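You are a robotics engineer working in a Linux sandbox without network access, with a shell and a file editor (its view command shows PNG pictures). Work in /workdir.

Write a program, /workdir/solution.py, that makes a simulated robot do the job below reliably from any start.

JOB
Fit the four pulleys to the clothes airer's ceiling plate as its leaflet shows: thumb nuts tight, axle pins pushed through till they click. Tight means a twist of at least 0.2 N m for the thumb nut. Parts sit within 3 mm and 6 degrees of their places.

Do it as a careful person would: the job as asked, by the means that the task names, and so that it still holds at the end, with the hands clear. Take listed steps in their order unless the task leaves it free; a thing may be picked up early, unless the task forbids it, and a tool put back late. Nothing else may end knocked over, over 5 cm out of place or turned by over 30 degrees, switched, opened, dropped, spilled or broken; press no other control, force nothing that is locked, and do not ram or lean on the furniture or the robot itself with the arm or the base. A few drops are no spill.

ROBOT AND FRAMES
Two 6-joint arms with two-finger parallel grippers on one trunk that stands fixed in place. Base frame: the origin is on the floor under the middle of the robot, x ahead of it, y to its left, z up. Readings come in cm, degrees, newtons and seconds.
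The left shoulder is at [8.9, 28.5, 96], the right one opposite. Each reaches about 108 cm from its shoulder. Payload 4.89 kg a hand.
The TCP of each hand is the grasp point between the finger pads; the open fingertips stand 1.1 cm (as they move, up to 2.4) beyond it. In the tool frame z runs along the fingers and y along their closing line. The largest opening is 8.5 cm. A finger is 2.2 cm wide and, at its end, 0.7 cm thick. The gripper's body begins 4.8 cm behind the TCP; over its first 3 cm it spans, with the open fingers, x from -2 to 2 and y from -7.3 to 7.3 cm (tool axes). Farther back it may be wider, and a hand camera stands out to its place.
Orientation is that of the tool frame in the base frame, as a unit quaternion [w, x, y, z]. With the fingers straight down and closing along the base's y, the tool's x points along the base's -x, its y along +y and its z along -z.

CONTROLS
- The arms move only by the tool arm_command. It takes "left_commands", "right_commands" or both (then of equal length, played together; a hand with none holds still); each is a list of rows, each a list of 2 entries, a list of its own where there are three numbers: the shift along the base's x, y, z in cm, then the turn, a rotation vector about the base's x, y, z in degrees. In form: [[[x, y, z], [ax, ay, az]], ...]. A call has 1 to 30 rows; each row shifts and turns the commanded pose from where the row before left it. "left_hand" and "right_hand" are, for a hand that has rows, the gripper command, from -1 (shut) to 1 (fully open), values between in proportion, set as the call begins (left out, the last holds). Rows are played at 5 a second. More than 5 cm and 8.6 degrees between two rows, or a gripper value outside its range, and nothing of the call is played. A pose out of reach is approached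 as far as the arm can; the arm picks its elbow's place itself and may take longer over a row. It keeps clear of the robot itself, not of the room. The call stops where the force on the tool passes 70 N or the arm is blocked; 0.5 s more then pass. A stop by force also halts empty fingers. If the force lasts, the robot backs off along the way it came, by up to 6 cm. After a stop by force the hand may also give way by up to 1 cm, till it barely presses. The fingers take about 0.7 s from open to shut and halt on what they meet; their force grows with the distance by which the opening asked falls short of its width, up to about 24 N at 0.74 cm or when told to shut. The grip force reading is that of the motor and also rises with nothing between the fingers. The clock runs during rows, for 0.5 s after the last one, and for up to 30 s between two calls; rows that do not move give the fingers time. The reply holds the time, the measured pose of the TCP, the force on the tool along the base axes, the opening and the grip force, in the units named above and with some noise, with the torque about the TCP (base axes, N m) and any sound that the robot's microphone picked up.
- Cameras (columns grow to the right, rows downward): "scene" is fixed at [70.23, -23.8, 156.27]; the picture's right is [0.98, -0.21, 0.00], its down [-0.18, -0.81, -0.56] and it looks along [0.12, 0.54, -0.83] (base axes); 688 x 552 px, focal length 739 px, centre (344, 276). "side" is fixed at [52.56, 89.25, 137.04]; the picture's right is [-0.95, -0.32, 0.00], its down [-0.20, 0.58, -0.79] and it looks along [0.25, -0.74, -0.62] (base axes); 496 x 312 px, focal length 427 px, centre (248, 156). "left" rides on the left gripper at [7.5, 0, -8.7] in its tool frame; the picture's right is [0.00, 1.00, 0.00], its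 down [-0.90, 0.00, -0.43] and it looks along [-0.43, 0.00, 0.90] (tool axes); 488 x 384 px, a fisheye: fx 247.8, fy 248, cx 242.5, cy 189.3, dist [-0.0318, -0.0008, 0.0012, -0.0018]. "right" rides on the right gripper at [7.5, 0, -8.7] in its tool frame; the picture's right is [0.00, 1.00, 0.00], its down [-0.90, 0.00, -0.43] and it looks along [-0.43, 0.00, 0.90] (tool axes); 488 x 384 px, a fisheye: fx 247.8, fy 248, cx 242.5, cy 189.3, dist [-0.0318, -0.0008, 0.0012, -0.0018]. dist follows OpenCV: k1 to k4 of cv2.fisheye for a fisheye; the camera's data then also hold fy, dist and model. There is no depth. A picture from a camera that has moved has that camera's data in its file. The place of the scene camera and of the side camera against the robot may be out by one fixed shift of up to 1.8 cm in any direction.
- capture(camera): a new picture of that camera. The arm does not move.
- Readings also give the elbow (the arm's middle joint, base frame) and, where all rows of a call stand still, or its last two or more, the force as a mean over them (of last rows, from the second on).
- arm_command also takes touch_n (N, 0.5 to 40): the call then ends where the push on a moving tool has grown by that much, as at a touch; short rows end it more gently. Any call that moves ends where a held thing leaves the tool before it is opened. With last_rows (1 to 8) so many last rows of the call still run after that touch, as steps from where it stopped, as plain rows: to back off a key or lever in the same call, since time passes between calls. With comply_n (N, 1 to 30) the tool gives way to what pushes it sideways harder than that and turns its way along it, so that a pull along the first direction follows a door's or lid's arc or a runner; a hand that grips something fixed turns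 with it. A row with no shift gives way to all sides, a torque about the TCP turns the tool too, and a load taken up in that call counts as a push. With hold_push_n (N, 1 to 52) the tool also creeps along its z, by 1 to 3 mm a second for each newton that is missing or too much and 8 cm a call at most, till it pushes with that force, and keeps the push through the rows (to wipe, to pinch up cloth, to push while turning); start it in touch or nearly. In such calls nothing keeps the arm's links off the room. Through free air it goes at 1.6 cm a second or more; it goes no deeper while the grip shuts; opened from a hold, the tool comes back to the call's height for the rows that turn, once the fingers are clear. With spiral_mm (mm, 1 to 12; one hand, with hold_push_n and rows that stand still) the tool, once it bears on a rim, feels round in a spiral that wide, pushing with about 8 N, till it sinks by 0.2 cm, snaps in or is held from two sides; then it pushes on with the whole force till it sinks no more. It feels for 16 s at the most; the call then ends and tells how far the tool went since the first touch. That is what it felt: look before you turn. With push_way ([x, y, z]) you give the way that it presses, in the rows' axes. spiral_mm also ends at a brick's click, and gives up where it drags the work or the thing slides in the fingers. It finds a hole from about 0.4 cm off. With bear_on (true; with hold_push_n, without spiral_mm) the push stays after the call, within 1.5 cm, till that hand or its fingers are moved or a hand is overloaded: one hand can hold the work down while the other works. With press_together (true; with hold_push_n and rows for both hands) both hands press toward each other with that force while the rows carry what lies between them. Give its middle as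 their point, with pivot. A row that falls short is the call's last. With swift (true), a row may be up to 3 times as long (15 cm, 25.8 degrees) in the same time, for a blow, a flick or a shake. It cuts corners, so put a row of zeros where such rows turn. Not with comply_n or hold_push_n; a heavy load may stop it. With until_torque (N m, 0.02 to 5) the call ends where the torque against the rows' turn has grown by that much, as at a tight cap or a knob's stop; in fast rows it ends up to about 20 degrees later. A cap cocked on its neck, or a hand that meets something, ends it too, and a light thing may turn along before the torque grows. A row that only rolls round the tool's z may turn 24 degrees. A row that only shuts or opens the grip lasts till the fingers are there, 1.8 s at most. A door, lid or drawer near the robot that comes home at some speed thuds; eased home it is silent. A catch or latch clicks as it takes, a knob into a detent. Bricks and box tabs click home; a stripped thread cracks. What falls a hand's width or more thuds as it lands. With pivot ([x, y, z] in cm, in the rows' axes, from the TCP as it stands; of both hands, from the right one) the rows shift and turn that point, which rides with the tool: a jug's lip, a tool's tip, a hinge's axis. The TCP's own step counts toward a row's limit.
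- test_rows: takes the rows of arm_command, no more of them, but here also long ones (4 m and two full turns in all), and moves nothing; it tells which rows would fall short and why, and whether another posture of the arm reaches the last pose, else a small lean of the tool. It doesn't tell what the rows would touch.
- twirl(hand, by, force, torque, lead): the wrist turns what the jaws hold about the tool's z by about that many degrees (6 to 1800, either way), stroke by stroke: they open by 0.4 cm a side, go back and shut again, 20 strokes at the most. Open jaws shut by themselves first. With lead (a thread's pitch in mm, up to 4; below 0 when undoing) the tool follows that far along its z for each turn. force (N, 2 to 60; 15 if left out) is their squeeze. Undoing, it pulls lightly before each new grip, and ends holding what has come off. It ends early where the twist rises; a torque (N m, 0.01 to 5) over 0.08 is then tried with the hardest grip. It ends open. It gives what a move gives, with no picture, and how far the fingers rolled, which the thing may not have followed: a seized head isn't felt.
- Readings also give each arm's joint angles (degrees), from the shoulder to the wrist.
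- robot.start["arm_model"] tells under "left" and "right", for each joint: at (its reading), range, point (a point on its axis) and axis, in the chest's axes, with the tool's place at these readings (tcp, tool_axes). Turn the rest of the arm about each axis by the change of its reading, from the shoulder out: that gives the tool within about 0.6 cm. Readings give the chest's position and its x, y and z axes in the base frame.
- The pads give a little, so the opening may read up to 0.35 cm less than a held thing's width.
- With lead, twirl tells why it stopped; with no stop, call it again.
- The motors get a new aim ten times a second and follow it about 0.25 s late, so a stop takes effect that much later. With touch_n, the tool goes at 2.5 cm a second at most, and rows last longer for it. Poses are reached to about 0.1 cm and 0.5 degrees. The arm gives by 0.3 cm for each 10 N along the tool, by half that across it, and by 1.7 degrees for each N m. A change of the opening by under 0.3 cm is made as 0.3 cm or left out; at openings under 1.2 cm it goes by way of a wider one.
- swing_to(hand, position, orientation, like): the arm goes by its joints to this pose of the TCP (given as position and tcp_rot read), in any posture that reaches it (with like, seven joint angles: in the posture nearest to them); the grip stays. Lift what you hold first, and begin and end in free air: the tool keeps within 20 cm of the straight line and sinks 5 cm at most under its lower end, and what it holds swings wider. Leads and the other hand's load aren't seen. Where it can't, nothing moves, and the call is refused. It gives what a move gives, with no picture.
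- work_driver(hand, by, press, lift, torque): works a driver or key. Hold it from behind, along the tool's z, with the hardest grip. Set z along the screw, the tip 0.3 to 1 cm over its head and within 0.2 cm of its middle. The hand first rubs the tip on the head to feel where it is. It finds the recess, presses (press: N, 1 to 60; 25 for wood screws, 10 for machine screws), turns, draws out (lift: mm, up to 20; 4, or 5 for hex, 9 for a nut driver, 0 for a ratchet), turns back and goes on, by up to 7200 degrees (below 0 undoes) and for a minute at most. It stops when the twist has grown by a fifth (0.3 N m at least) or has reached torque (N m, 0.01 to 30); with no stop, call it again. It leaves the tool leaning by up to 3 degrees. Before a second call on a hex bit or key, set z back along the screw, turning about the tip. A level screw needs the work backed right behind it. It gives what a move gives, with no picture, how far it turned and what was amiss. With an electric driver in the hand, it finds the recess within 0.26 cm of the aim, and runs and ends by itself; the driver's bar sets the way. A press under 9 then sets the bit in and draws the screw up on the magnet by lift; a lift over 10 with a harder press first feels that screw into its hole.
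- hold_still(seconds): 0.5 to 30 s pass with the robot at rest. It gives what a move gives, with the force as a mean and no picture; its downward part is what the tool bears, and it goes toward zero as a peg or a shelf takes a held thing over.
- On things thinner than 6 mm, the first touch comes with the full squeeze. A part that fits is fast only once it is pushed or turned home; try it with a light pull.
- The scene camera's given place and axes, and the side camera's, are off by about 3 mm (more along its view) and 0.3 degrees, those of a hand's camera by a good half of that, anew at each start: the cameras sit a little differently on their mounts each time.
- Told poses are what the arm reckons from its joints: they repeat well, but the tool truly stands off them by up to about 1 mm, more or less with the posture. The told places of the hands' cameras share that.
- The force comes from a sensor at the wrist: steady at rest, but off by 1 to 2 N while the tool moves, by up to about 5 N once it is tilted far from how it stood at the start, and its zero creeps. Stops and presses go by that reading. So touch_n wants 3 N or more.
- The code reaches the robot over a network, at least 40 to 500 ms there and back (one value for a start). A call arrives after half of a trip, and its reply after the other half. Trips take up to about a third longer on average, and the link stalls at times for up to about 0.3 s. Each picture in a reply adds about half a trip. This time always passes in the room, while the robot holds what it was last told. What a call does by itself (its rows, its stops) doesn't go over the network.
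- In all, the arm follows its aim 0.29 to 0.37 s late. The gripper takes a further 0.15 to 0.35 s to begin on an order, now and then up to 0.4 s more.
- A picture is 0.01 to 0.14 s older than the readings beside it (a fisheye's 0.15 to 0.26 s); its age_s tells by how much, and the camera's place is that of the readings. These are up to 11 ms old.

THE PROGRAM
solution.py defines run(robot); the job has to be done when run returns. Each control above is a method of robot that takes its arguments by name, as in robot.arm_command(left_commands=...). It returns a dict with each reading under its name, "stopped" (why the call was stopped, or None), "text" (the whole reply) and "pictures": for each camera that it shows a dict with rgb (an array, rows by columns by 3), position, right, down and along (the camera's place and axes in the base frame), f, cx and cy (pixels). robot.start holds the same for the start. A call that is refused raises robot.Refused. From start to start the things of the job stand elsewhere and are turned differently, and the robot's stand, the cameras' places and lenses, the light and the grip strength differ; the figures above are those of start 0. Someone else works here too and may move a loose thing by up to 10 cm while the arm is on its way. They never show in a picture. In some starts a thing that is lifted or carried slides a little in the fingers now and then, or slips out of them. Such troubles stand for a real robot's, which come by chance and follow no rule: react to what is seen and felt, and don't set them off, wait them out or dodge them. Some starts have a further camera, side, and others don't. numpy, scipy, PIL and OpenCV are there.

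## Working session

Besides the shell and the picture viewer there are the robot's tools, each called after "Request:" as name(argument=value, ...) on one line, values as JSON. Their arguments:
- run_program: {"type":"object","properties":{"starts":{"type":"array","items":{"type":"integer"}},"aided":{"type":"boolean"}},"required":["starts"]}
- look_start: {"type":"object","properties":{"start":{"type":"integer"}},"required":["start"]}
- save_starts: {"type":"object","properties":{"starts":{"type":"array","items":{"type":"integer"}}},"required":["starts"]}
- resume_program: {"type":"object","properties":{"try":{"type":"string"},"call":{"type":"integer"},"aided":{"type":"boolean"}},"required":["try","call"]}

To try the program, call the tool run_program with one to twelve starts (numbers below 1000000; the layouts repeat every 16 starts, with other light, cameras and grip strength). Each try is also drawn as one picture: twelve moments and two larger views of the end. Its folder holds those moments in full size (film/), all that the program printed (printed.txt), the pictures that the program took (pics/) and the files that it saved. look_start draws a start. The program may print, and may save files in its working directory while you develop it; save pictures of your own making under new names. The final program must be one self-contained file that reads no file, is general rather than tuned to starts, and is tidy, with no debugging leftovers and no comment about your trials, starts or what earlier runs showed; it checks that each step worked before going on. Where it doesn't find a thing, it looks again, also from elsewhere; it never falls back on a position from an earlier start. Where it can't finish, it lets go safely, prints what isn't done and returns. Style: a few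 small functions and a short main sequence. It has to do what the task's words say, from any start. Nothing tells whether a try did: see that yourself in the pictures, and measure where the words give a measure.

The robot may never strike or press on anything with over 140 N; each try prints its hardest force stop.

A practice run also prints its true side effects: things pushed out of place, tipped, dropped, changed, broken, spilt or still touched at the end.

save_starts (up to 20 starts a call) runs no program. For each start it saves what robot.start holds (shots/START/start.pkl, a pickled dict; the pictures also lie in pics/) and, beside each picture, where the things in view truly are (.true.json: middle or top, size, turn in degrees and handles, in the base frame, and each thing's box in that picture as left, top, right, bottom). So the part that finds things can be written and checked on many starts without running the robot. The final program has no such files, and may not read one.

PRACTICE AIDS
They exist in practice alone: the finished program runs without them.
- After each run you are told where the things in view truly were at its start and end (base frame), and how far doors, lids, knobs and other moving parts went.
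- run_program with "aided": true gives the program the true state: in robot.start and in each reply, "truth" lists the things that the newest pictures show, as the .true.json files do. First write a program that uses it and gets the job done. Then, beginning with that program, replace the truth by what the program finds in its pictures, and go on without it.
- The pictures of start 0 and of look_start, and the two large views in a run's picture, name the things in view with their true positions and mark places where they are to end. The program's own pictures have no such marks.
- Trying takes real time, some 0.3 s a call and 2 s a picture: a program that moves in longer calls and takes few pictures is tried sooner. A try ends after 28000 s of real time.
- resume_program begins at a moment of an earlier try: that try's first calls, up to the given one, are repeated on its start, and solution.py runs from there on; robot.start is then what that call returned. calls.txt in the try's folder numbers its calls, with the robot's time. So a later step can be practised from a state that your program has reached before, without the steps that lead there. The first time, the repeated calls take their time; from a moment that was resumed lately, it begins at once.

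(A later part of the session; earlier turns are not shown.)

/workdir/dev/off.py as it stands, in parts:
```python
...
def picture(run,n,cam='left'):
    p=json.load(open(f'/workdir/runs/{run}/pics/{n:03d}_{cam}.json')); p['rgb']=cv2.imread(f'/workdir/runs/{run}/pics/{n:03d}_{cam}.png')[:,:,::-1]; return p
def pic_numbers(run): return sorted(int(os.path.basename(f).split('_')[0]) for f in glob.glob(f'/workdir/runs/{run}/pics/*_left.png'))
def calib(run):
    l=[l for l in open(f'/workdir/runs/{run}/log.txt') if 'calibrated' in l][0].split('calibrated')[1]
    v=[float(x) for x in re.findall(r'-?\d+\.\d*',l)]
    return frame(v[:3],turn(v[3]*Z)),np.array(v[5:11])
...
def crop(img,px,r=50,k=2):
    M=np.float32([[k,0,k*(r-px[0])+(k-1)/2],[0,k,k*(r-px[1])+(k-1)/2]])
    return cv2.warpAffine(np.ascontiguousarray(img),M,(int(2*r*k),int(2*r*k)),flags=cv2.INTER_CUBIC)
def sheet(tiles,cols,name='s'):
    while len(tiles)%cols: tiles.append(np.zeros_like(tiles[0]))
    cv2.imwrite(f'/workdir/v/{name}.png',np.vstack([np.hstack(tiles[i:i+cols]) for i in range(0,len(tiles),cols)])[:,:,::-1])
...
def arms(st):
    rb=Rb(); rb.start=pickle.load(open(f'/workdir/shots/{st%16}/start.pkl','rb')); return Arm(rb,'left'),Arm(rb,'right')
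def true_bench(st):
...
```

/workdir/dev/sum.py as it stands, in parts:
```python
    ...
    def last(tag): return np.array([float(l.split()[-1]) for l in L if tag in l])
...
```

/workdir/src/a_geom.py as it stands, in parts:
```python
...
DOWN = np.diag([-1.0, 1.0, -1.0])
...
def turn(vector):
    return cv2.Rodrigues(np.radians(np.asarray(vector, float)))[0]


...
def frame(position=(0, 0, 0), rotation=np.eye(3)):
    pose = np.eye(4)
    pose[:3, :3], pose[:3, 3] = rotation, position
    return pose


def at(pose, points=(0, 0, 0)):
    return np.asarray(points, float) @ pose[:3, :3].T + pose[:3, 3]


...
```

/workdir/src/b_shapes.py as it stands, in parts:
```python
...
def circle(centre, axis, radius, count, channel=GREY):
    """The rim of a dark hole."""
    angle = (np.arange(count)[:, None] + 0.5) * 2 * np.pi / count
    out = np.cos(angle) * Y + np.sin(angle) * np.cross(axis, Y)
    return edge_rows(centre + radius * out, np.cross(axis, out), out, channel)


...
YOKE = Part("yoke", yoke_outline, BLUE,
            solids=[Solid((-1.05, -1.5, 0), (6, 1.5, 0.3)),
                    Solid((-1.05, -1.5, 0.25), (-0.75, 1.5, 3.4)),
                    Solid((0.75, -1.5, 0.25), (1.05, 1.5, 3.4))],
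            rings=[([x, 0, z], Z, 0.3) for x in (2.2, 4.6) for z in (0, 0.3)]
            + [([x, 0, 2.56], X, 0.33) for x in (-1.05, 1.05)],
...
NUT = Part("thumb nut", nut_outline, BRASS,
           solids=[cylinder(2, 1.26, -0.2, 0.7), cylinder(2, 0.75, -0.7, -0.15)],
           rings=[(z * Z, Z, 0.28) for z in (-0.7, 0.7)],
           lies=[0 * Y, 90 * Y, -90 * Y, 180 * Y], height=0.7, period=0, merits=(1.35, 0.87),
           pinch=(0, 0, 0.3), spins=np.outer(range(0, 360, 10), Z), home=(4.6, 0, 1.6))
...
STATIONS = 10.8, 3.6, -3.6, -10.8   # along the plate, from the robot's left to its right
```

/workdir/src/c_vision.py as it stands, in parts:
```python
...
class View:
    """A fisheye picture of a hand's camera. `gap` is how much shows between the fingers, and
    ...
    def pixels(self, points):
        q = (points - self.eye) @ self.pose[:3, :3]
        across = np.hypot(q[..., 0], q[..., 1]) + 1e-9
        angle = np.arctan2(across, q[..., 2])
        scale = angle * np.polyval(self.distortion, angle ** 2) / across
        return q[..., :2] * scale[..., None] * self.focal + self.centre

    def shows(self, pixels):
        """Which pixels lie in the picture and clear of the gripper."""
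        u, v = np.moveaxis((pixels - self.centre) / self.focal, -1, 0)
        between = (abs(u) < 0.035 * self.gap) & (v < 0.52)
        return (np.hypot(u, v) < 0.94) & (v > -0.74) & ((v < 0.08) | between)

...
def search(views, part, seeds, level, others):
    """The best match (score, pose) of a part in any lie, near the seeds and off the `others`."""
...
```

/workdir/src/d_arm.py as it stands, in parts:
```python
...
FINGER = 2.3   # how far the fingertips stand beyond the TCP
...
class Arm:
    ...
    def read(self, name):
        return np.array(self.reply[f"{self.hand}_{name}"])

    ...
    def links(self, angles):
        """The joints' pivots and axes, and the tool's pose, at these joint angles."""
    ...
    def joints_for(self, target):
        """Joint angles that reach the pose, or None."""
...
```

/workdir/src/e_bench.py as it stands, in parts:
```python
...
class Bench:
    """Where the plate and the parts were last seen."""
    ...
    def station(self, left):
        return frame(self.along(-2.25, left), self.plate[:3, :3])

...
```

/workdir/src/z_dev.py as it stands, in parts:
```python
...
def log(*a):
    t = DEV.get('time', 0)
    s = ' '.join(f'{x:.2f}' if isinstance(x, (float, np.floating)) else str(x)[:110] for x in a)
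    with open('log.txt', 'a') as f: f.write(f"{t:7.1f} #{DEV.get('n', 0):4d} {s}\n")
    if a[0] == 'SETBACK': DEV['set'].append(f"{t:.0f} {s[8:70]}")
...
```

```bash
cd /workdir; cat > dev/rd.py <<'EOF'
import sys,glob,re,numpy as np
rows=[]
for d in sorted(glob.glob('/workdir/runs/02[035]_*'))+sorted(glob.glob('/workdir/runs/019_*')):
    L=open(d+'/log.txt').read().split('\n'); last=None; strokes=[]; k=0
    for l in L:
        if 'STEP screw' in l: k=int(l.split()[-2])
        m=re.search(r'\d plate \[(.*)\] (\S+) (\S+)',l)
        if m:
            cur=np.array([*map(float,m[1].split()),float(m[2])])
            if strokes and last is not None:
                dy=(cur[3]-last[3]+180)%360-180
                stops=[(round(s[0]),s[2]) for s in strokes if not s[1]]
                rows.append((abs(dy),d[-12:],k,round(dy,1),np.linalg.norm((cur-last)[:2]).round(2),stops))
            strokes=[]; last=cur
        m=re.search(r'stroke (\S+) (\w+) .*\[(.*)\]$',l)
        if m: strokes.append((float(m[1]),m[2]=='True',float(m[3].split()[-1])))
print(len(rows), np.percentile([r[0] for r in rows],[50,75,90,95]))
for r in sorted(rows,key=lambda r:-r[0])[:14]: print(*r[1:])
pre=[r for r in rows if r[5] and r[5][0][0]<1900]; print(len(pre)); 
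for r in pre[:14]: print('  ',*r[1:])
print(np.percentile([r[5][-1][0] for r in rows if r[5]],[0,5,25,50,75,95,100]))
EOF
python dev/rd.py; ls runs/025_start425/pics | grep png | sed -n 28,40p | tr '\n' ' '; grep -n capture runs/025_start425/calls.txt | sed -n 28,38p
```

```text
155 [0.08 0.15 0.25 0.3 ]
025_start425 3 -12.8 6.05 [(1245, -0.01), (2176, -0.08), (2179, -0.1)]
019_start228 0 -0.7 0.05 [(2164, -0.11), (2169, -0.11)]
023_start410 2 -0.4 0.12 [(2163, -0.08), (2167, -0.13)]
025_start421 1 0.4 0.05 [(2161, -0.06), (2167, -0.18)]
023_start410 1 -0.3 0.08 [(2162, -0.09), (2164, -0.1)]
025_start415 4 0.3 0.14 [(2165, -0.1), (2168, -0.05)]
023_start405 1 0.3 0.02 [(2168, -0.07), (2170, -0.09)]
025_start415 2 -0.3 0.14 [(2168, -0.1), (2169, -0.08)]
025_start425 2 0.3 0.04 [(2163, -0.09), (2166, -0.11)]
025_start421 2 0.3 0.11 [(2162, -0.08), (2164, -0.05)]
025_start425 1 0.3 0.26 [(2169, -0.09), (2170, -0.11)]
020_start309 4 -0.3 0.1 [(2159, -0.1), (2165, -0.13)]
020_start307 2 -0.3 0.08 [(2174, -0.07), (2179, -0.08)]
023_start405 4 -0.3 0.06 [(2167, -0.1), (2168, -0.1)]
1
   025_start425 3 -12.8 6.05 [(1245, -0.01), (2176, -0.08), (2179, -0.1)]
[2162. 2164. 2166. 2168. 2170. 2179. 2233.]
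106_left.png 109_left.png 117_left.png 136_left.png 138_left.png 147_left.png 153_left.png 155_left.png 194_left.png 196_left.png 203_left.png 212_left.png 214_left.png 115:115 186.3 s capture
123:123 199.8 s capture
128:128 206.2 s capture
130:130 207.7 s capture
162:162 303.7 s capture
164:164 306.7 s capture
171:171 319.2 s capture
179:179 328.5 s capture
181:181 329.9 s capture
215:215 430.2 s capture
217:217 432.7 s capture
```

```bash
cd /workdir/dev; cat > u10.py <<'EOF'
from off import *
run='025_start425'
plate,mount=calib(run); b=Bench(); b.plate=plate; tiles=[]
cands=[]
for n in pic_numbers(run):
    if n>330 or n==0: continue
    p=picture(run,n); v=View(p,7,mount)
    for s in STATIONS:
        peg=at(b.station(s),[2.2,0,0]); d=v.eye-peg
        if v.shows(v.pixels(peg)): cands.append((np.hypot(*d[:2])/norm(d)**2,n,s))
cands.sort(reverse=True)
for _,n,s in [c for c in cands if c[1]<25][:3]+[c for c in cands if c[1]>100][:3]:
    p=picture(run,n); v=View(p,7,mount); px=v.pixels(at(b.station(s),[3.2,0,0.5])); k=5;r=40
    t=crop(p['rgb'],px,r,k)
    for z in (0,0.3,0.6,0.9):
        q=v.pixels(at(b.station(s),[2.2,0,z])); cv2.circle(t,tuple(int(x) for x in (q-px+r)*k+(k-1)/2),2,(255,0,0),-1)
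    q=v.pixels(at(b.station(s),[4.6,0,1.5])); cv2.circle(t,tuple(int(x) for x in (q-px+r)*k+(k-1)/2),2,(0,255,0),-1)
    tiles.append(t); print(n,s,v.eye-at(b.station(s),[2.2,0,0]))
sheet(tiles,3)
EOF
python u10.py; grep -h calibrated ../runs/02[35]*/log.txt | awk '{print $7}' | tr '\n' ' '
```

```text
15 3.6 [-9.53 -5.46 12.3 ]
15 -3.6 [-10.85   1.62  12.3 ]
15 -10.8 [-12.17   8.7   12.3 ]
203 -10.8 [-7.79 12.93 14.63]
147 -3.6 [-7.66 13.19 14.69]
317 -3.6 [ -5.84 -13.31  14.72]
72.43] 72.33] 72.41] 72.42] 72.37] 72.31] 72.31] 72.39] 72.47] 72.43] 72.47] 72.39] 72.33] 72.32] 72.37] 72.54] 72.31] 72.31] 72.42] 72.51] 72.46] 72.29] 72.4 72.44] 
```

View /workdir/v/s.png

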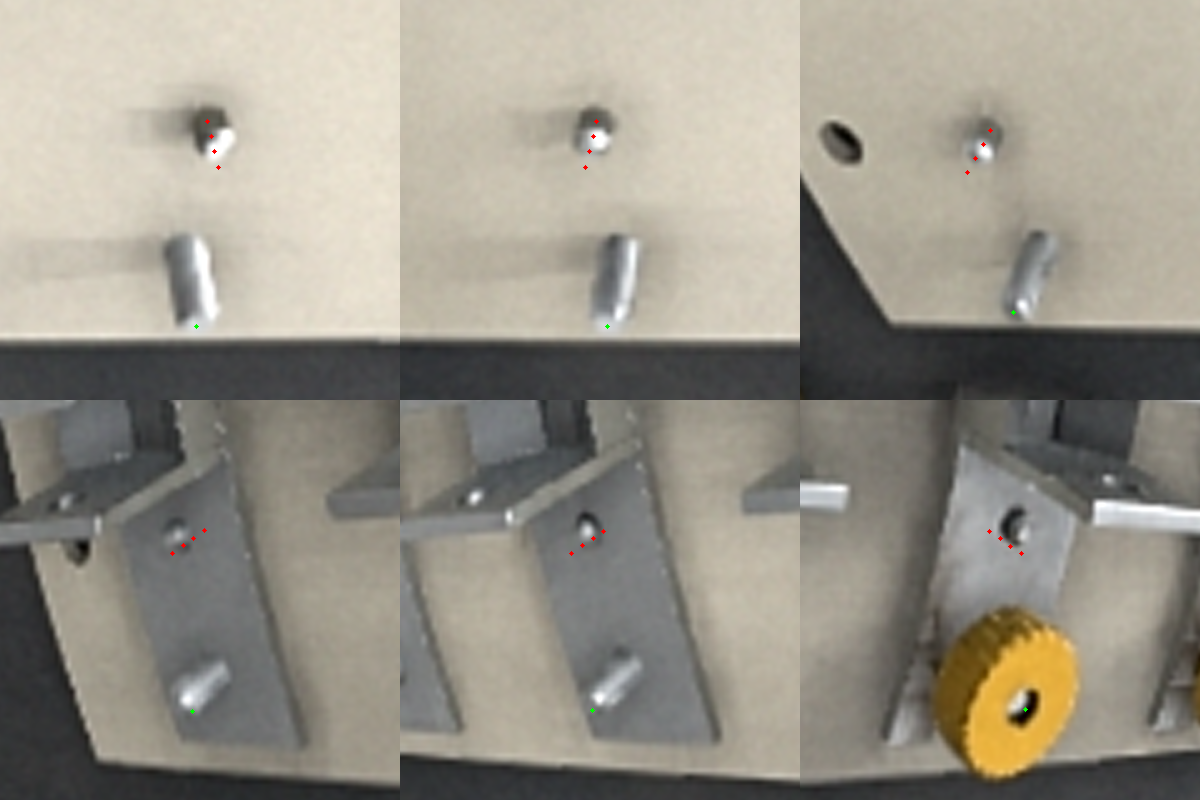

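```bash
cd /workdir; grep -E " plate \[" runs/025_start437/log.txt | awk '$NF<0.75' ; grep -B3 -A3 -E " plate \[.* 0\.57" runs/025_start437/log.txt | cut -c1-140; for d in runs/02[035]*; do grep -E " plate \[" $d/log.txt | awk -v d=$d '$NF<0.70{print d, $0}'; done; cd dev; cat > u5.py <<'EOF'
from off import *
st=5
L,R=arms(st); b=true_bench(st)
for s in STATIONS: b.fitted.add((YOKE,s))
b.loose[YOKE]=[]; b.loose[NUT]=[]
for xy in ((104.6,-3.9),(105.2,-3.7),(107,-3),(109,-3),(111,-3),(104,12),(108,12),(104,28),(109,28)):
  pose=frame((*xy,72.7)); b.lost=at(pose)
  for arm in (L,R):
    o=[]
    for pitch in (30,35,40,45,50,55):
      outward=np.degrees(np.arctan2(*(at(pose)-arm.pivots[0])[1::-1]))
      rot=turn(outward*Z)@turn(-pitch*Y)@DOWN
      tool=frame(at(pose,NUT.pinch),rot)@frame((0,0,0.35-FINGER))
      a=arm.joints_for(tool)
      o.append(None if a is None else (pitch,round(a[2]),round(float(arm.links(a)[0][3:5,2].min()),1)))
    if any(o): print(xy,arm.hand,o)
EOF
python u5.py
```

```text
  264.3 # 119 plate [81.29 11.58 72.44] -177.94 0.57
  255.8 # 115 take yoke [94.1  28.79 75.74] -18.80 [ 0. -0.  0.] [ 0.   -0.02  0.06] [-0.2  0.1  0.7]
  257.6 # 116   width 3.00 3.00
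  259.1 # 117 carry 0 0 0 0 0 0 0 0 0 0 2 2 2 2 2 2 2 2 2 0 0
  264.3 # 119 plate [81.29 11.58 72.44] -177.94 0.57
  264.3 # 119 held yoke [-0.07 -0.06  0.  ] 0.93
  269.0 # 121   lower [-0.03 -0.01 -0.01] [-0.5  0.3  3.5] False
  272.5 # 124 plate [81.3  11.59 72.44] -178.20 0.89
runs/020_start304  1237.9 # 703 plate [78.96 26.35 72.38] 4.06 0.69
runs/020_start306  1109.0 # 551 plate [82.59 18.85 72.41] -0.26 0.67
runs/020_start307   934.8 # 417 plate [86.66 17.74 72.49] -1.40 0.68
runs/020_start310   745.5 # 409 plate [81.35 28.61 72.55] -4.76 0.68
runs/020_start313   815.3 # 422 plate [75.76 23.93 72.41] 9.56 0.69
runs/020_start318  1059.4 # 476 plate [78.27 23.48 72.49] -0.20 0.67
runs/025_start437   264.3 # 119 plate [81.29 11.58 72.44] -177.94 0.57
(104.6, -3.9) right [None, None, (40, 18, 86.7), (45, 24, 84.5), (50, 28, 82.2), (55, 29, 79.9)]
(105.2, -3.7) right [None, None, (40, 10, 86.7), (45, 19, 84.5), (50, 24, 82.2), (55, 25, 79.9)]
(107, -3) right [None, None, None, None, None, (55, 5, 79.9)]
(104, 12) left [(30, 24, 90.7), (35, 32, 88.7), (40, 37, 86.7), (45, 41, 84.5), (50, 43, 82.2), (55, 44, 79.8)]
(108, 12) left [None, None, (40, 11, 86.7), (45, 20, 84.5), (50, 24, 82.2), (55, 26, 79.8)]
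(104, 28) left [(30, 42, 90.7), (35, 47, 88.7), (40, 50, 86.7), (45, 53, 84.5), (50, 55, 82.2), (55, 55, 79.9)]
(109, 28) left [(30, 11, 90.7), (35, 23, 88.7), (40, 30, 86.7), (45, 34, 84.5), (50, 37, 82.2), (55, 38, 79.8)]
```

```bash
cd /workdir; ls; wc -l src/*; cat build.sh; cat src/e_bench.py
```

```text
build.sh
dev
pics
resume.sh
runs
shots
solution.py
src
src_old19
src_old20
src_old21
src_old22
start0
v
   63 src/a_geom.py
  224 src/b_shapes.py
  216 src/c_vision.py
  162 src/d_arm.py
  216 src/e_bench.py
  262 src/f_handle.py
  290 src/g_job.py
   61 src/z_dev.py
 1494 total
#!/bin/sh
# dev: with logging; final: without
cd /workdir/src
if [ "$1" = final ]; then cat [a-g]_*.py | grep -v '  # dev$' > ../solution.py; else cat [a-g]_*.py z_dev.py $2 > ../solution.py; fi
python -m pyflakes ../solution.py 2>/dev/null; python -c "import ast;ast.parse(open('/workdir/solution.py').read())"


# ---------------------------------------------------------------- the things on the bench

BENCH = np.array([80.0, 22.0, 72.0])   # rough middle of the area that is searched
LOOKOUTS = [((-8, 14, 24), 0, 0), ((8, 8, 20), 0, 15), ((8, -12, 20), -15, 25), ((-4, -8, 23), 0, 5),
            ((-12, -14, 20), -20, 0), ((-14, 4, 18), 0, 0), ((6, 18, 18), 0, 10), ((2, -2, 16), 0, 15)]


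def alike(part, a, b, angle):
    """Whether two poses of a part head the same way to within the angle."""
    return not part.period or abs(wrap(heading(a) - heading(b), part.period)) < angle


class Bench:
    """Where the plate and the parts were last seen."""

    def __init__(self):
        self.plate = None
        self.loose = {part: [] for part in PARTS}   # poses of those that lie ready to be taken
        self.laid_out = {}                          # their poses at the beginning
        self.fitted = set()                         # of (part, station)
        self.lost = None                            # near where a part lies that has to be found again

    def level(self):
        return self.plate[2, 3] + PLATE.low[2]

    def skew(self):
        return wrap(heading(self.plate), 180)

    def along(self, x, left, z=0.0):
        """A point of the plate: x toward the studs, `left` toward the robot's left."""
        return at(self.plate, [x, left * np.sign(self.plate[1, 1]), z])

    def station(self, left):
        return frame(self.along(-2.25, left), self.plate[:3, :3])

    def home(self, part, left):
        pose = self.station(left) @ frame(part.home)
        return pose if part.period == 360 else frame(at(pose), turn(wrap(heading(pose), 180) * Z))

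    def known(self, part):
        return self.loose[part] + [self.home(kind, left) for kind, left in self.fitted if kind is part]

    def forget(self, part, pose):
        self.loose[part] = [other for other in self.loose[part] if other is not pose]
        self.lost = at(pose, part.middle)

    def remember(self, part, pose):
        self.loose[part].append(pose)
        self.lost = None

    def gaps(self, points):
        """How far the points are from the plate, the racks and the parts."""
        things = [([PLATE], self.plate)] + [([STUD], self.station(left)) for left in STATIONS]
        for part in PARTS:
            things += [(part.solids, pose) for pose in self.known(part)]
            things += [([part.rack], pose) for pose in self.laid_out[part] if part.rack]
        flat = points.reshape(-1, 3)
        gaps, low = np.full(len(flat), 3.0), flat[:, 2] < self.level() + 8
        for solids, pose in things:
            near = low & (abs(flat - at(pose)) < (20 if solids[0] is PLATE else 10)).all(1)
            gaps[near] = np.minimum(gaps[near], distance(solids, pose, flat[near]))
        return gaps.reshape(points.shape[:-1])

    def beyond(self, points, *more):
        """How far the points lie outside the area over which the job's things were spread."""
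        spread = [at(self.plate, [x, y, 0]) for x in (-4.5, 4.5) for y in (-15.5, 15.5)]
        spread += [at(pose, part.middle) for part in PARTS for pose in self.laid_out[part]]
        sides = ConvexHull([point[:2] for point in spread + list(more)]).equations
        return (points[..., :2] @ sides[:, :2].T + sides[:, 2]).max(-1)

    def room(self, points):
        """How far the points are from everything; outside the area, things may stand ever higher."""
        more = [Z, 40 * Y, -40 * Y] + ([] if self.lost is None else [self.lost])
        top = self.level() + 1.5 * np.clip(self.beyond(points, *more) - 6, 0, None)
        return np.minimum(points[..., 2] - top, self.gaps(points))

    def settle(self, part, pose):
        """List a part as ready if it stands as it should, in its rack or free on the bench."""
        level = part.resting(np.r_[at(pose)[:2], self.level()], turn(heading(pose) * Z))
        ready = abs(pose[2, 3] - level[2, 3]) < 0.35 and self.gaps(at(level, part.hull)).min() > 0.2
        for place in self.laid_out[part] if part.rack else []:
            if norm(at(place) - at(pose)) < 0.6 and alike(part, place, pose, 15):
                level[2, 3], ready = place[2, 3], True
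        if ready and (abs(pose[2, 0]) < 0.2 if part.rack else pose[2, 2] > 0.96):
            self.remember(part, level)

    def find_plate(self, view):
        """Bring the plate's pose up to date. Tells how far it has moved."""
        before, freedom = self.plate, [0.5, 0.5, 0, 0, 0, 2]
        pose, quality = refine([view], plate_outline, before, freedom)
        if quality < 0.7:
            yaws = heading(before) + np.arange(-60, 60, 2)
            pose = scan(view, plate_outline, at(before), 14, yaws, 0.3)[0][1]
            pose, quality = refine([view], plate_outline, pose, freedom, windows=(8, 4, 2))
        log('plate', at(pose), heading(pose), quality)  # dev
        require(quality > 0.55, "the plate is not to be seen")
        self.plate = pose
        return max(norm(at(pose, end * Y) - at(before, end * Y)) for end in (-11, 11))

    def spot(self, views, part, centre, reach):
        """Poses of level parts of one kind at the height of `centre`, the clearest first."""
        yaws = np.arange(-part.period / 2, part.period / 2 + 1, 10)
        matches, poses = [], []
        for view in views:
            for score, pose in scan(view, part.outline, centre, reach, yaws, 0.2, 8):
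                if score > 0.35:
                    score, pose = scan(view, part.outline, at(pose), 1, yaws, 0.2)[0]
                    window = np.clip(80 / norm(view.eye - at(pose)), 2.5, 5)
                    fits = [refine([view], part.outline, spun(pose, yaw * Z), [0.5, 0.5, 0, 0, 0, 8],
                                   windows=(window, 2.5, 2)) for yaw in (0, -5, 5)]
                    pose, quality = max(fits, key=lambda fit: fit[1])
                    matches.append((score + quality, pose))
        taken = [at(self.home(part, left), part.middle) for left in STATIONS]
        for merit, pose in sorted(matches, key=lambda match: -match[0]):
            if merit > part.merits[0] and all(norm(at(pose, part.middle) - place) > 2.4 for place in taken):
                taken.append(at(pose, part.middle))
                poses.append(pose)
                log('  spot', part.name, at(pose), heading(pose), merit)  # dev
        return poses

    def count(self, views, part):
        """List the loose parts of one kind; those in a rack lie in a row."""
        def in_row(a, b):
            along, across = abs(at(inv(a) @ b))[[0, 1] if part is WHEEL else [1, 0]]
            return along < 17 and across < 0.6 + 0.1 * along and alike(part, a, b, 15)

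        poses = self.spot(views, part, np.r_[BENCH[:2], self.level() + part.height], 36)
        if part.rack:
            poses = max(([b for b in poses if in_row(a, b)][:4] for a in poses), key=len, default=[])
        self.loose[part] = poses[:4 - sum(kind is part for kind, _ in self.fitted)]


def look_around(arm, lookouts, scatter=0):
    """Views from the lookouts, or from up to `scatter` beside them."""
    views = []
    for offset, yaw, pitch in lookouts:
        x, y, spin = RANDOM.uniform(-scatter, scatter, 3)
        pose = frame(BENCH + offset + [x, y, 0], turn((yaw + 4 * spin) * Z) @ turn(-pitch * Y) @ DOWN)
        if not scatter or arm.reaches(pose, 0):
            arm.go(pose, 8.5)
            views.append(arm.look())
    return views


def calibrate(arm, bench, views):
    """Find the plate, and with it how the hand's camera sits and which side the studs are on."""
    yaws, centre = np.arange(-90, 90, 3), BENCH - PLATE.low[2] * Z
    matches = [(*scan(view, plate_outline, centre, 25, yaws, 0.4)[0], view) for view in views]
    _, plate, view = max(matches, key=lambda match: match[0])
    plate, quality = refine([view], plate_outline, plate, [1, 1, 2, 0, 0, 3], windows=(6, 3, 2))
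    require(quality > 0.7, "the plate is not to be seen")
    close = []
    for offset, yaw, pitch in (((0, -8, 7), 70, 0), ((0, 0, 7), 0, 22), ((0, 8, 7), -70, 0),
                               ((2, 0, 12), 0, 0)):
        arm.go(plate @ frame(offset, turn(yaw * Z) @ turn(-pitch * Y) @ DOWN))
        close.append(arm.look())
    plate, quality = refine(close, plate_outline, plate, [1, 1, 1, 0, 0, 2], arm.mount, (6, 3, 2, 2))
    require(quality > 0.85, "the plate has moved")
    studs = np.array([[2.35 + x, left + y, z] for left in STATIONS for z in (0, 0.7, 1.4)
                      for x in (-0.3, 0, 0.3) for y in (-0.3, 0, 0.3)])
    ways = [plate, spun(plate, 180 * Z)]
    contrast = [close[-1].sample(GREY, close[-1].pixels(at(way, studs))).reshape(4, -1).std(1).sum()
                for way in ways]
    bench.plate = ways[int(np.argmax(contrast))]
    log('calibrated', at(bench.plate), heading(bench.plate), quality, arm.mount, np.array(contrast))  # dev
    for view in views:
        view.correct(arm.mount)


def survey(left, right, bench):
    right.go(PARKED["right"], 0)
    views = look_around(left, LOOKOUTS[:4])
    calibrate(left, bench, views)
    for part in PARTS:
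        bench.count(views, part)
        if len(bench.loose[part]) < 4:
            views += look_around(left, LOOKOUTS[len(views):])
            bench.count(views, part)
        bench.laid_out[part] = list(bench.loose[part])
        log('survey', part.name, len(bench.loose[part]))  # dev


def close_views(arm, bench, point):
    """Views of a point of the bench from three sides."""
    outward, views = np.degrees(np.arctan2(*(point - arm.pivots[0])[1::-1])), []
    for yaw in (-55, 0, 55):
        for lean in (0, 10, 20, 30):
            rotation = attitude(outward + yaw, turn(outward * Z) @ (-lean * Y)) @ turn(-20 * Y)
            pose = frame(np.r_[point[:2], bench.level()], rotation) @ frame((-2.5, 0, -11))
            if arm.reaches(pose, 0) and bench.room(at(pose, hand_points(8.5))).min() > 1:
                arm.go(pose, 8.5)
                views.append(arm.look())
                break
    return views


def find_lost(arm, bench, part):
    """Search outward from where a part was lost, and look twice at what is found."""
    def look(centre, reach, merit):
        ticks = np.arange(-reach, reach, 0.3)
        seeds = np.array(list(product(ticks, ticks, (0.6, 1.4, 2.2)))) + np.r_[centre[:2], bench.level()]
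        seeds, views = seeds[bench.gaps(seeds) > 0], close_views(arm, bench, centre)
        others = [at(pose, part.middle) for pose in bench.known(part)]
        score, pose = search(views, part, seeds, bench.level(), others) if views and len(seeds) else (0, 0)
        log('search', part.name, centre, reach, len(views), score, *([at(pose, part.middle), pose[2, :3]] if score else []))  # dev
        return pose if score > merit else None

    steps = sorted(np.array(list(product(range(-3, 4), range(-3, 4), [0]))) * 13.0, key=norm)
    for centre in bench.lost + np.array(steps):
        pose = look(centre, 8, 0.85 * part.merits[1]) if bench.beyond(centre, bench.lost) < 8 else None
        if pose is not None and (pose := look(at(pose, part.middle), 2.5, part.merits[1])) is not None:
            bench.lost = at(pose, part.middle)
            return pose
    raise Setback(f"a {part.name} is not to be found")
```

```bash
cd /workdir; cat src/g_job.py
```

```text
# ---------------------------------------------------------------- the steps of the leaflet

def hover(arm, bench, station, height):
    """Hold the part over its place, and see the plate and the part anew from there."""
    for _ in range(3):
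        carry(arm, bench, raised(bench.home(arm.load.part, station), height))
        view = arm.look()
        if bench.find_plate(view) < 1:
            return check_held(arm, view)
    raise Setback("the plate does not stay in its place")


def put_on(left, right, bench, part, station):
    """Put a yoke, a nut or a wheel in its place from above."""
    goal = bench.home(part, station)
    approach, slack = {YOKE: (1.9, 0.25), NUT: (1.1, 0.25), WHEEL: (3.0, 0.6)}[part]
    take(left, bench, *look_closely(left, bench, part, supply(left, right, bench, part, goal), goal))
    hover(left, bench, station, approach + 1.2)
    target = bench.home(part, station) @ inv(left.load.held)
    shifts = asides(Z, turn(RANDOM.uniform(0, 360) * Z) @ X)[:4]
    require(any(lower(left, frame(shift) @ target, approach) < slack for shift in shifts),
            f"the {part.name} did not go down into its place")
    bench.lost = at(bench.home(part, station), part.middle)
    let_go(left, left.load.opening())
    view = left.look()
    bench.find_plate(view)
    seen, quality = refine([view], part.outline, bench.home(part, station), [0.3, 0.3, 0, 0, 0, 2])
    log('placed', part.name, at(inv(bench.home(part, station)) @ seen), quality)  # dev
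    truth(left, part, None, 'placed', bench.home(part, station))  # dev
    require(quality > 0.35, f"the {part.name} is not in its place")
    bench.fitted.add((part, station))
    bench.lost = None


def require_fitted(bench, part, station, there):
    if not there:
        bench.fitted.remove((part, station))
        bench.lost = at(bench.home(part, station), part.middle)
        raise Setback(f"the {part.name} is missing from its place")


def over_nut(bench, station, yaw):
    """The tool's pose for turning a nut, with the fingertips clear of the yoke's foot."""
    return frame(at(bench.station(station), [4.6, 0, 2.9]), attitude(bench.skew() + yaw))


def see_nut(arm, bench, station, yaw):
    """Look at the plate from over a nut. Tells how far the nut has gone down its stud."""
    arm.go(raised(over_nut(bench, station, yaw), 5), 3.7)
    bench.find_plate(view := arm.look())
    top = bench.home(NUT, station)
    fits = [refine([view], nut_outline, raised(top, -depth), [0.05, 0.05, 0.15, 0, 0, 0], windows=(2.5, 2))
            for depth in (0.6, 0.3, 0)]
    log('  nut', np.array([[top[2, 3] - pose[2, 3], q] for pose, q in fits]).ravel())  # dev
    return top[2, 3] - max(fits, key=lambda fit: fit[1])[0][2, 3]


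def pinch_nut(arm, bench, station):
    """Grip the nut. Gives the shift after which the hand no longer drags the plate sideways."""
    unloaded = arm.read("ft_force")
    require_fitted(bench, NUT, station, arm.grip(0) > 1.5)
    log('  pinch', at(arm.pose()), arm.read('ft_force') - unloaded, arm.read('width'))  # dev
    return arm.give((arm.read("ft_force") - unloaded) * [1, 1, 0])


def reach_down(arm, pose, opening):
    arm.aim(raised(pose, 2), opening)
    arm.shift(-2 * Z, step=0.5, touch_n=6)
    require(arm.pose()[2, 3] - pose[2, 3] < 0.3, "the fingers met something on their way down")


def roll(arm, angle, per_row, shift=0 * Z, opening=None, **options):
    """Roll the wrist. A new opening gets three rows to itself first."""
    count = int(abs(angle) / per_row) + 1
    rows = [(0 * Z, 0 * Z)] * (3 * (opening is not None)) + [(shift / count, angle / count * Z)] * count
    return arm.play(rows, opening, **options)


def run_down(arm, bench, station):
    """Spin the nut clockwise down its stud till it stops, and stops again at once in a new grip."""
    def wrist():
        return arm.read("joint angles")[-1]

    see_nut(arm, bench, station, 0)
    pose = raised(over_nut(bench, station, 0), 0.15)
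    roll(arm, 72 - wrist(), 23)
    reach_down(arm, frame(at(pose), arm.pose()[:3, :3]), 3.7)
    roll(arm, 90, 23, pinch_nut(arm, bench, station), 3.7)
    turned, free = 0, True
    for _ in range(16):
        start, was_free = wrist(), free
        sink = -(0.1 + 0.05 * (turned == 0)) * Z
        free = roll(arm, -start - 162, 23 if turned < 1800 and free else 10,
                    pinch_nut(arm, bench, station) + sink, until_torque=0.1)
        stroke = start - wrist()
        turned += stroke
        log('  stroke', turned, free, at(arm.pose()), arm.read('ft_force'), arm.read('ft_torque'))  # dev
        if not free and not was_free and stroke < 45:
            let_go(arm, 3.7)
            truth(arm, NUT, None, 'run down', bench.home(NUT, station))  # dev
            return
        roll(arm, 162 - wrist(), 23, -sink if free else (pose[2, 3] - arm.pose()[2, 3]) * Z, 3.7)
    raise Setback("the thumb nut does not run down")


def screw_on(left, right, bench, station):
    if (NUT, station) not in bench.fitted:
        put_on(left, right, bench, NUT, station)
    run_down(left, bench, station)
    require(see_nut(left, bench, station, -75) > 0.25, "the thumb nut has stuck high on its stud")


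def hold_plate(watcher, arm, bench, post):
    """Press the plate down with the shut fingers, leaning away from the other hand."""
    if arm.post == post:
        return
    park(arm)
    watcher.go(raised(over_nut(bench, STATIONS[0], -30), 8))
    bench.find_plate(watcher.look())
    (x, left, bearing), poses = post, []
    for yaw, pitch in ((bearing, 30), (bearing, 35), (bearing - 20, 35), (bearing - 35, 35)):
        rotation = turn((bench.skew() + yaw) * Z) @ turn(-pitch * Y) @ DOWN
        poses.append(frame(bench.along(x, left) - rotation @ [1.1, 0, 2.37], rotation))
    pose = next((pose for pose in poses if arm.reaches(pose)), poses[-1])
    arm.go(raised(pose, 7), 0)
    arm.aim(raised(pose, 0.8))
    unloaded = arm.read("ft_force")
    arm.shift(-1.3 * Z, step=0.25, touch_n=5)
    log('hold', at(arm.pose()) - at(pose), arm.read('ft_force') - unloaded)  # dev
    require(abs(arm.pose()[2, 3] - pose[2, 3]) < 0.4, "the right hand did not come down on the plate")
    for push in (20, 40, 40, 40):
        arm.shift(arm.give(arm.read("ft_force") - unloaded - push * Z), step=0.25)
    log('  hold', at(arm.pose()) - at(pose), arm.read('ft_force') - unloaded)  # dev
    arm.post = post


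def tighten(left, right, bench, station):
    """Twist the nut well past tight, or just tight if the fingers slip on it before that."""
    hold_plate(left, right, bench, (-3.3, -14.9, 90))
    see_nut(left, bench, station, -75)
    for twist in (0.3, 0.28, 0.25, 0.23, 0.21):
        reach_down(left, over_nut(bench, station, -75), 3.7)
        left.shift(pinch_nut(left, bench, station))
        tight = left.twist(30, twist)
        log('  twist', twist, tight, yaw_and_lean(left.pose())[0] - bench.skew() + 75, left.read('ft_force'), left.reply['stopped'])  # dev
        let_go(left, 3.7)
        truth(left, NUT, None, 'twisted', bench.home(NUT, station))  # dev
        if tight:
            return
    raise Setback("the thumb nut does not get tight")


def astride(arm, bench, station):
    """The tool's pose with the fingertips on either side of a yoke, just over its axle. It leans
    about the axle if the arm's reach calls for that."""
    side = np.sign(bench.plate[0, 0])
    rotation = turn(-8 * Y) @ turn(-90 * side * Z) @ DOWN
    upright = frame([0.4, 0, 0.39] - 2.2 * rotation[:, 2], rotation)
    poses = [spun(bench.home(PIN, station), -lean * side * X) @ upright for lean in (0, 10, 20)]
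    return next((pose for pose in poses if arm.reaches(pose, 5)), poses[-1])


def see_yoke(arm, bench, station):
    arm.go(raised(astride(arm, bench, station), 5), 5.7)
    bench.find_plate(arm.look())


def before_cheek(bench, station):
    """The pin's pose drawn back clear of the cheek, and rolled away from the right hand."""
    return bench.home(PIN, station) @ frame(-3.1 * X, turn(-20 * np.sign(bench.plate[0, 0]) * X))


def push_pin(arm, start, home):
    """Push the pin toward its catch, too gently to drag the plate. Tells whether it got there."""
    arm.aim(start @ inv(arm.load.held))
    axis, unloaded, stalls = home[:3, 0], arm.read("ft_force"), 0
    for _ in range(24):
        force, short = arm.read("ft_force") - unloaded, (at(home) - at(arm.pose() @ arm.load.held)) @ axis
        push = -force @ axis
        stalls = stalls + 1 if push > 6 else 0
        log('  pin', short, force @ home[:3, :3], at(inv(home) @ arm.pose() @ arm.load.held))  # dev
        if short < 0.9 or stalls >= (1 if short < 1.15 else 3):
            break
        arm.shift(arm.give((8.5 - push) * axis + 0.7 * (force + push * axis)), step=0.13)
    arm.shift(arm.give(force))
    return short < 1.25


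def insert_pin(arm, bench, station, pose):
    """Put a pin through the cheeks and the wheel as far as its catch."""
    see_yoke(arm, bench, station)
    home, place, arm.heard_click = bench.home(PIN, station), before_cheek(bench, station), False
    arm.shift(3 * Z)
    take(arm, bench, *look_closely(arm, bench, PIN, pose, place))
    carry(arm, bench, raised(place @ frame(-0.8 * X), 1))
    check_held(arm, arm.look())
    if not any(push_pin(arm, frame(aside) @ place, home) for aside in asides(home[:3, 0], Z)):
        arm.go(place @ frame(-X) @ inv(arm.load.held))
        raise Setback("the axle pin did not go through")
    arm.load, bench.lost = None, None
    bench.fitted.add((PIN, station))
    arm.grip(2.4)
    arm.shift(-5 * arm.pose()[:3, 2])
    truth(arm, PIN, None, 'inserted', bench.home(PIN, station))  # dev


def click_pin(arm, bench, station):
    """Squeeze the pin home between one finger on its head and one on the far cheek. That finger
    may end on the pin's tip instead; then the click has to tell."""
    see_yoke(arm, bench, station)
    reach_down(arm, astride(arm, bench, station), 5.7)
    for advance, opening in ((0.15, 4.5), (0.25, 4.0), (0.15, 0), (0.05, 0)):
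        arm.play([(advance / 2 * bench.plate[:3, 0], 0 * Z)] * 2 + [(0 * Z, 0 * Z)], opening)
        log('  squeeze', arm.read('width'), arm.read('grasp_force'), arm.read('ft_force'))  # dev
    width = arm.read("width")
    let_go(arm, 5.2)
    truth(arm, PIN, None, 'clicked', bench.home(PIN, station))  # dev
    require_fitted(bench, PIN, station, width > 2.7)
    require(width < (3.75 if arm.heard_click else 3.5), "the axle pin did not click home")


def fit_pin(left, right, bench, station):
    post = (3.5, -7.2, 65) if station > 0 else (3.3, -14.9, 90)
    if (PIN, station) not in bench.fitted:
        pose = supply(left, right, bench, PIN, before_cheek(bench, station))
        hold_plate(left, right, bench, post)
        insert_pin(left, bench, station, pose)
    hold_plate(left, right, bench, post)
    click_pin(left, bench, station)


# ---------------------------------------------------------------- main sequence

def draw_back(left, right, bench):
    """Put back what the hands hold, or note where it fell, and take them clear."""
    for arm in (left, right):
        try:
            if arm.load:
                bench.lost = at(arm.pose() @ arm.load.held, arm.load.part.middle)
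                if not arm.slipped():
                    set_down(arm, bench, arm.load.tool @ arm.load.held)
        except Setback:
            bench.lost = at(arm.pose(), FINGER * Z)
        if arm.pose()[2, 3] < BENCH[2] + 16 and not arm.post:
            let_go(arm, max(arm.read("width"), arm.load.width if arm.load else 0) + 1.2)
        arm.load = None
    park(right)


def leaflet():
    """The steps in their order: what each is called, its function and what that is told."""
    yield "find the plate and the parts", survey
    for number, station in enumerate(STATIONS, 1):
        yield f"set yoke {number}", put_on, YOKE, station
    for number, station in enumerate(STATIONS, 1):
        yield f"screw thumb nut {number} on", screw_on, station
    for number, station in enumerate(STATIONS, 1):
        yield f"tighten thumb nut {number}", tighten, station
    yield "free the plate", draw_back
    for number, station in enumerate(STATIONS, 1):
        yield f"set wheel {number}", put_on, WHEEL, station
    for number, station in enumerate(STATIONS, 1):
        yield f"fit axle pin {number}", fit_pin, station


def run(robot):
    dev_start(robot)  # dev
    left, right, bench = Arm(robot, "left"), Arm(robot, "right"), Bench()
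    steps, setbacks = list(leaflet()), 0
    steps = dev_resume(steps, left, right, bench)  # dev
    while steps and setbacks < 5:
        name, step, *arguments = steps[0]
        dev_step(steps, left, right, bench)  # dev
        try:
            if setbacks:
                draw_back(left, right, bench)
            step(left, right, bench, *arguments)
            steps, setbacks = steps[1:], 0
        except (Setback, robot.Refused) as setback:
            print(f"While trying to {name}: {setback}.")
            log('SETBACK', name, setback)  # dev
            setbacks += 1
    with suppress(Setback, robot.Refused):
        draw_back(left, right, bench)
        park(left)
    if steps:
        print("Not done:", ", ".join(step[0] for step in steps))
    dev_end(robot)  # dev
```

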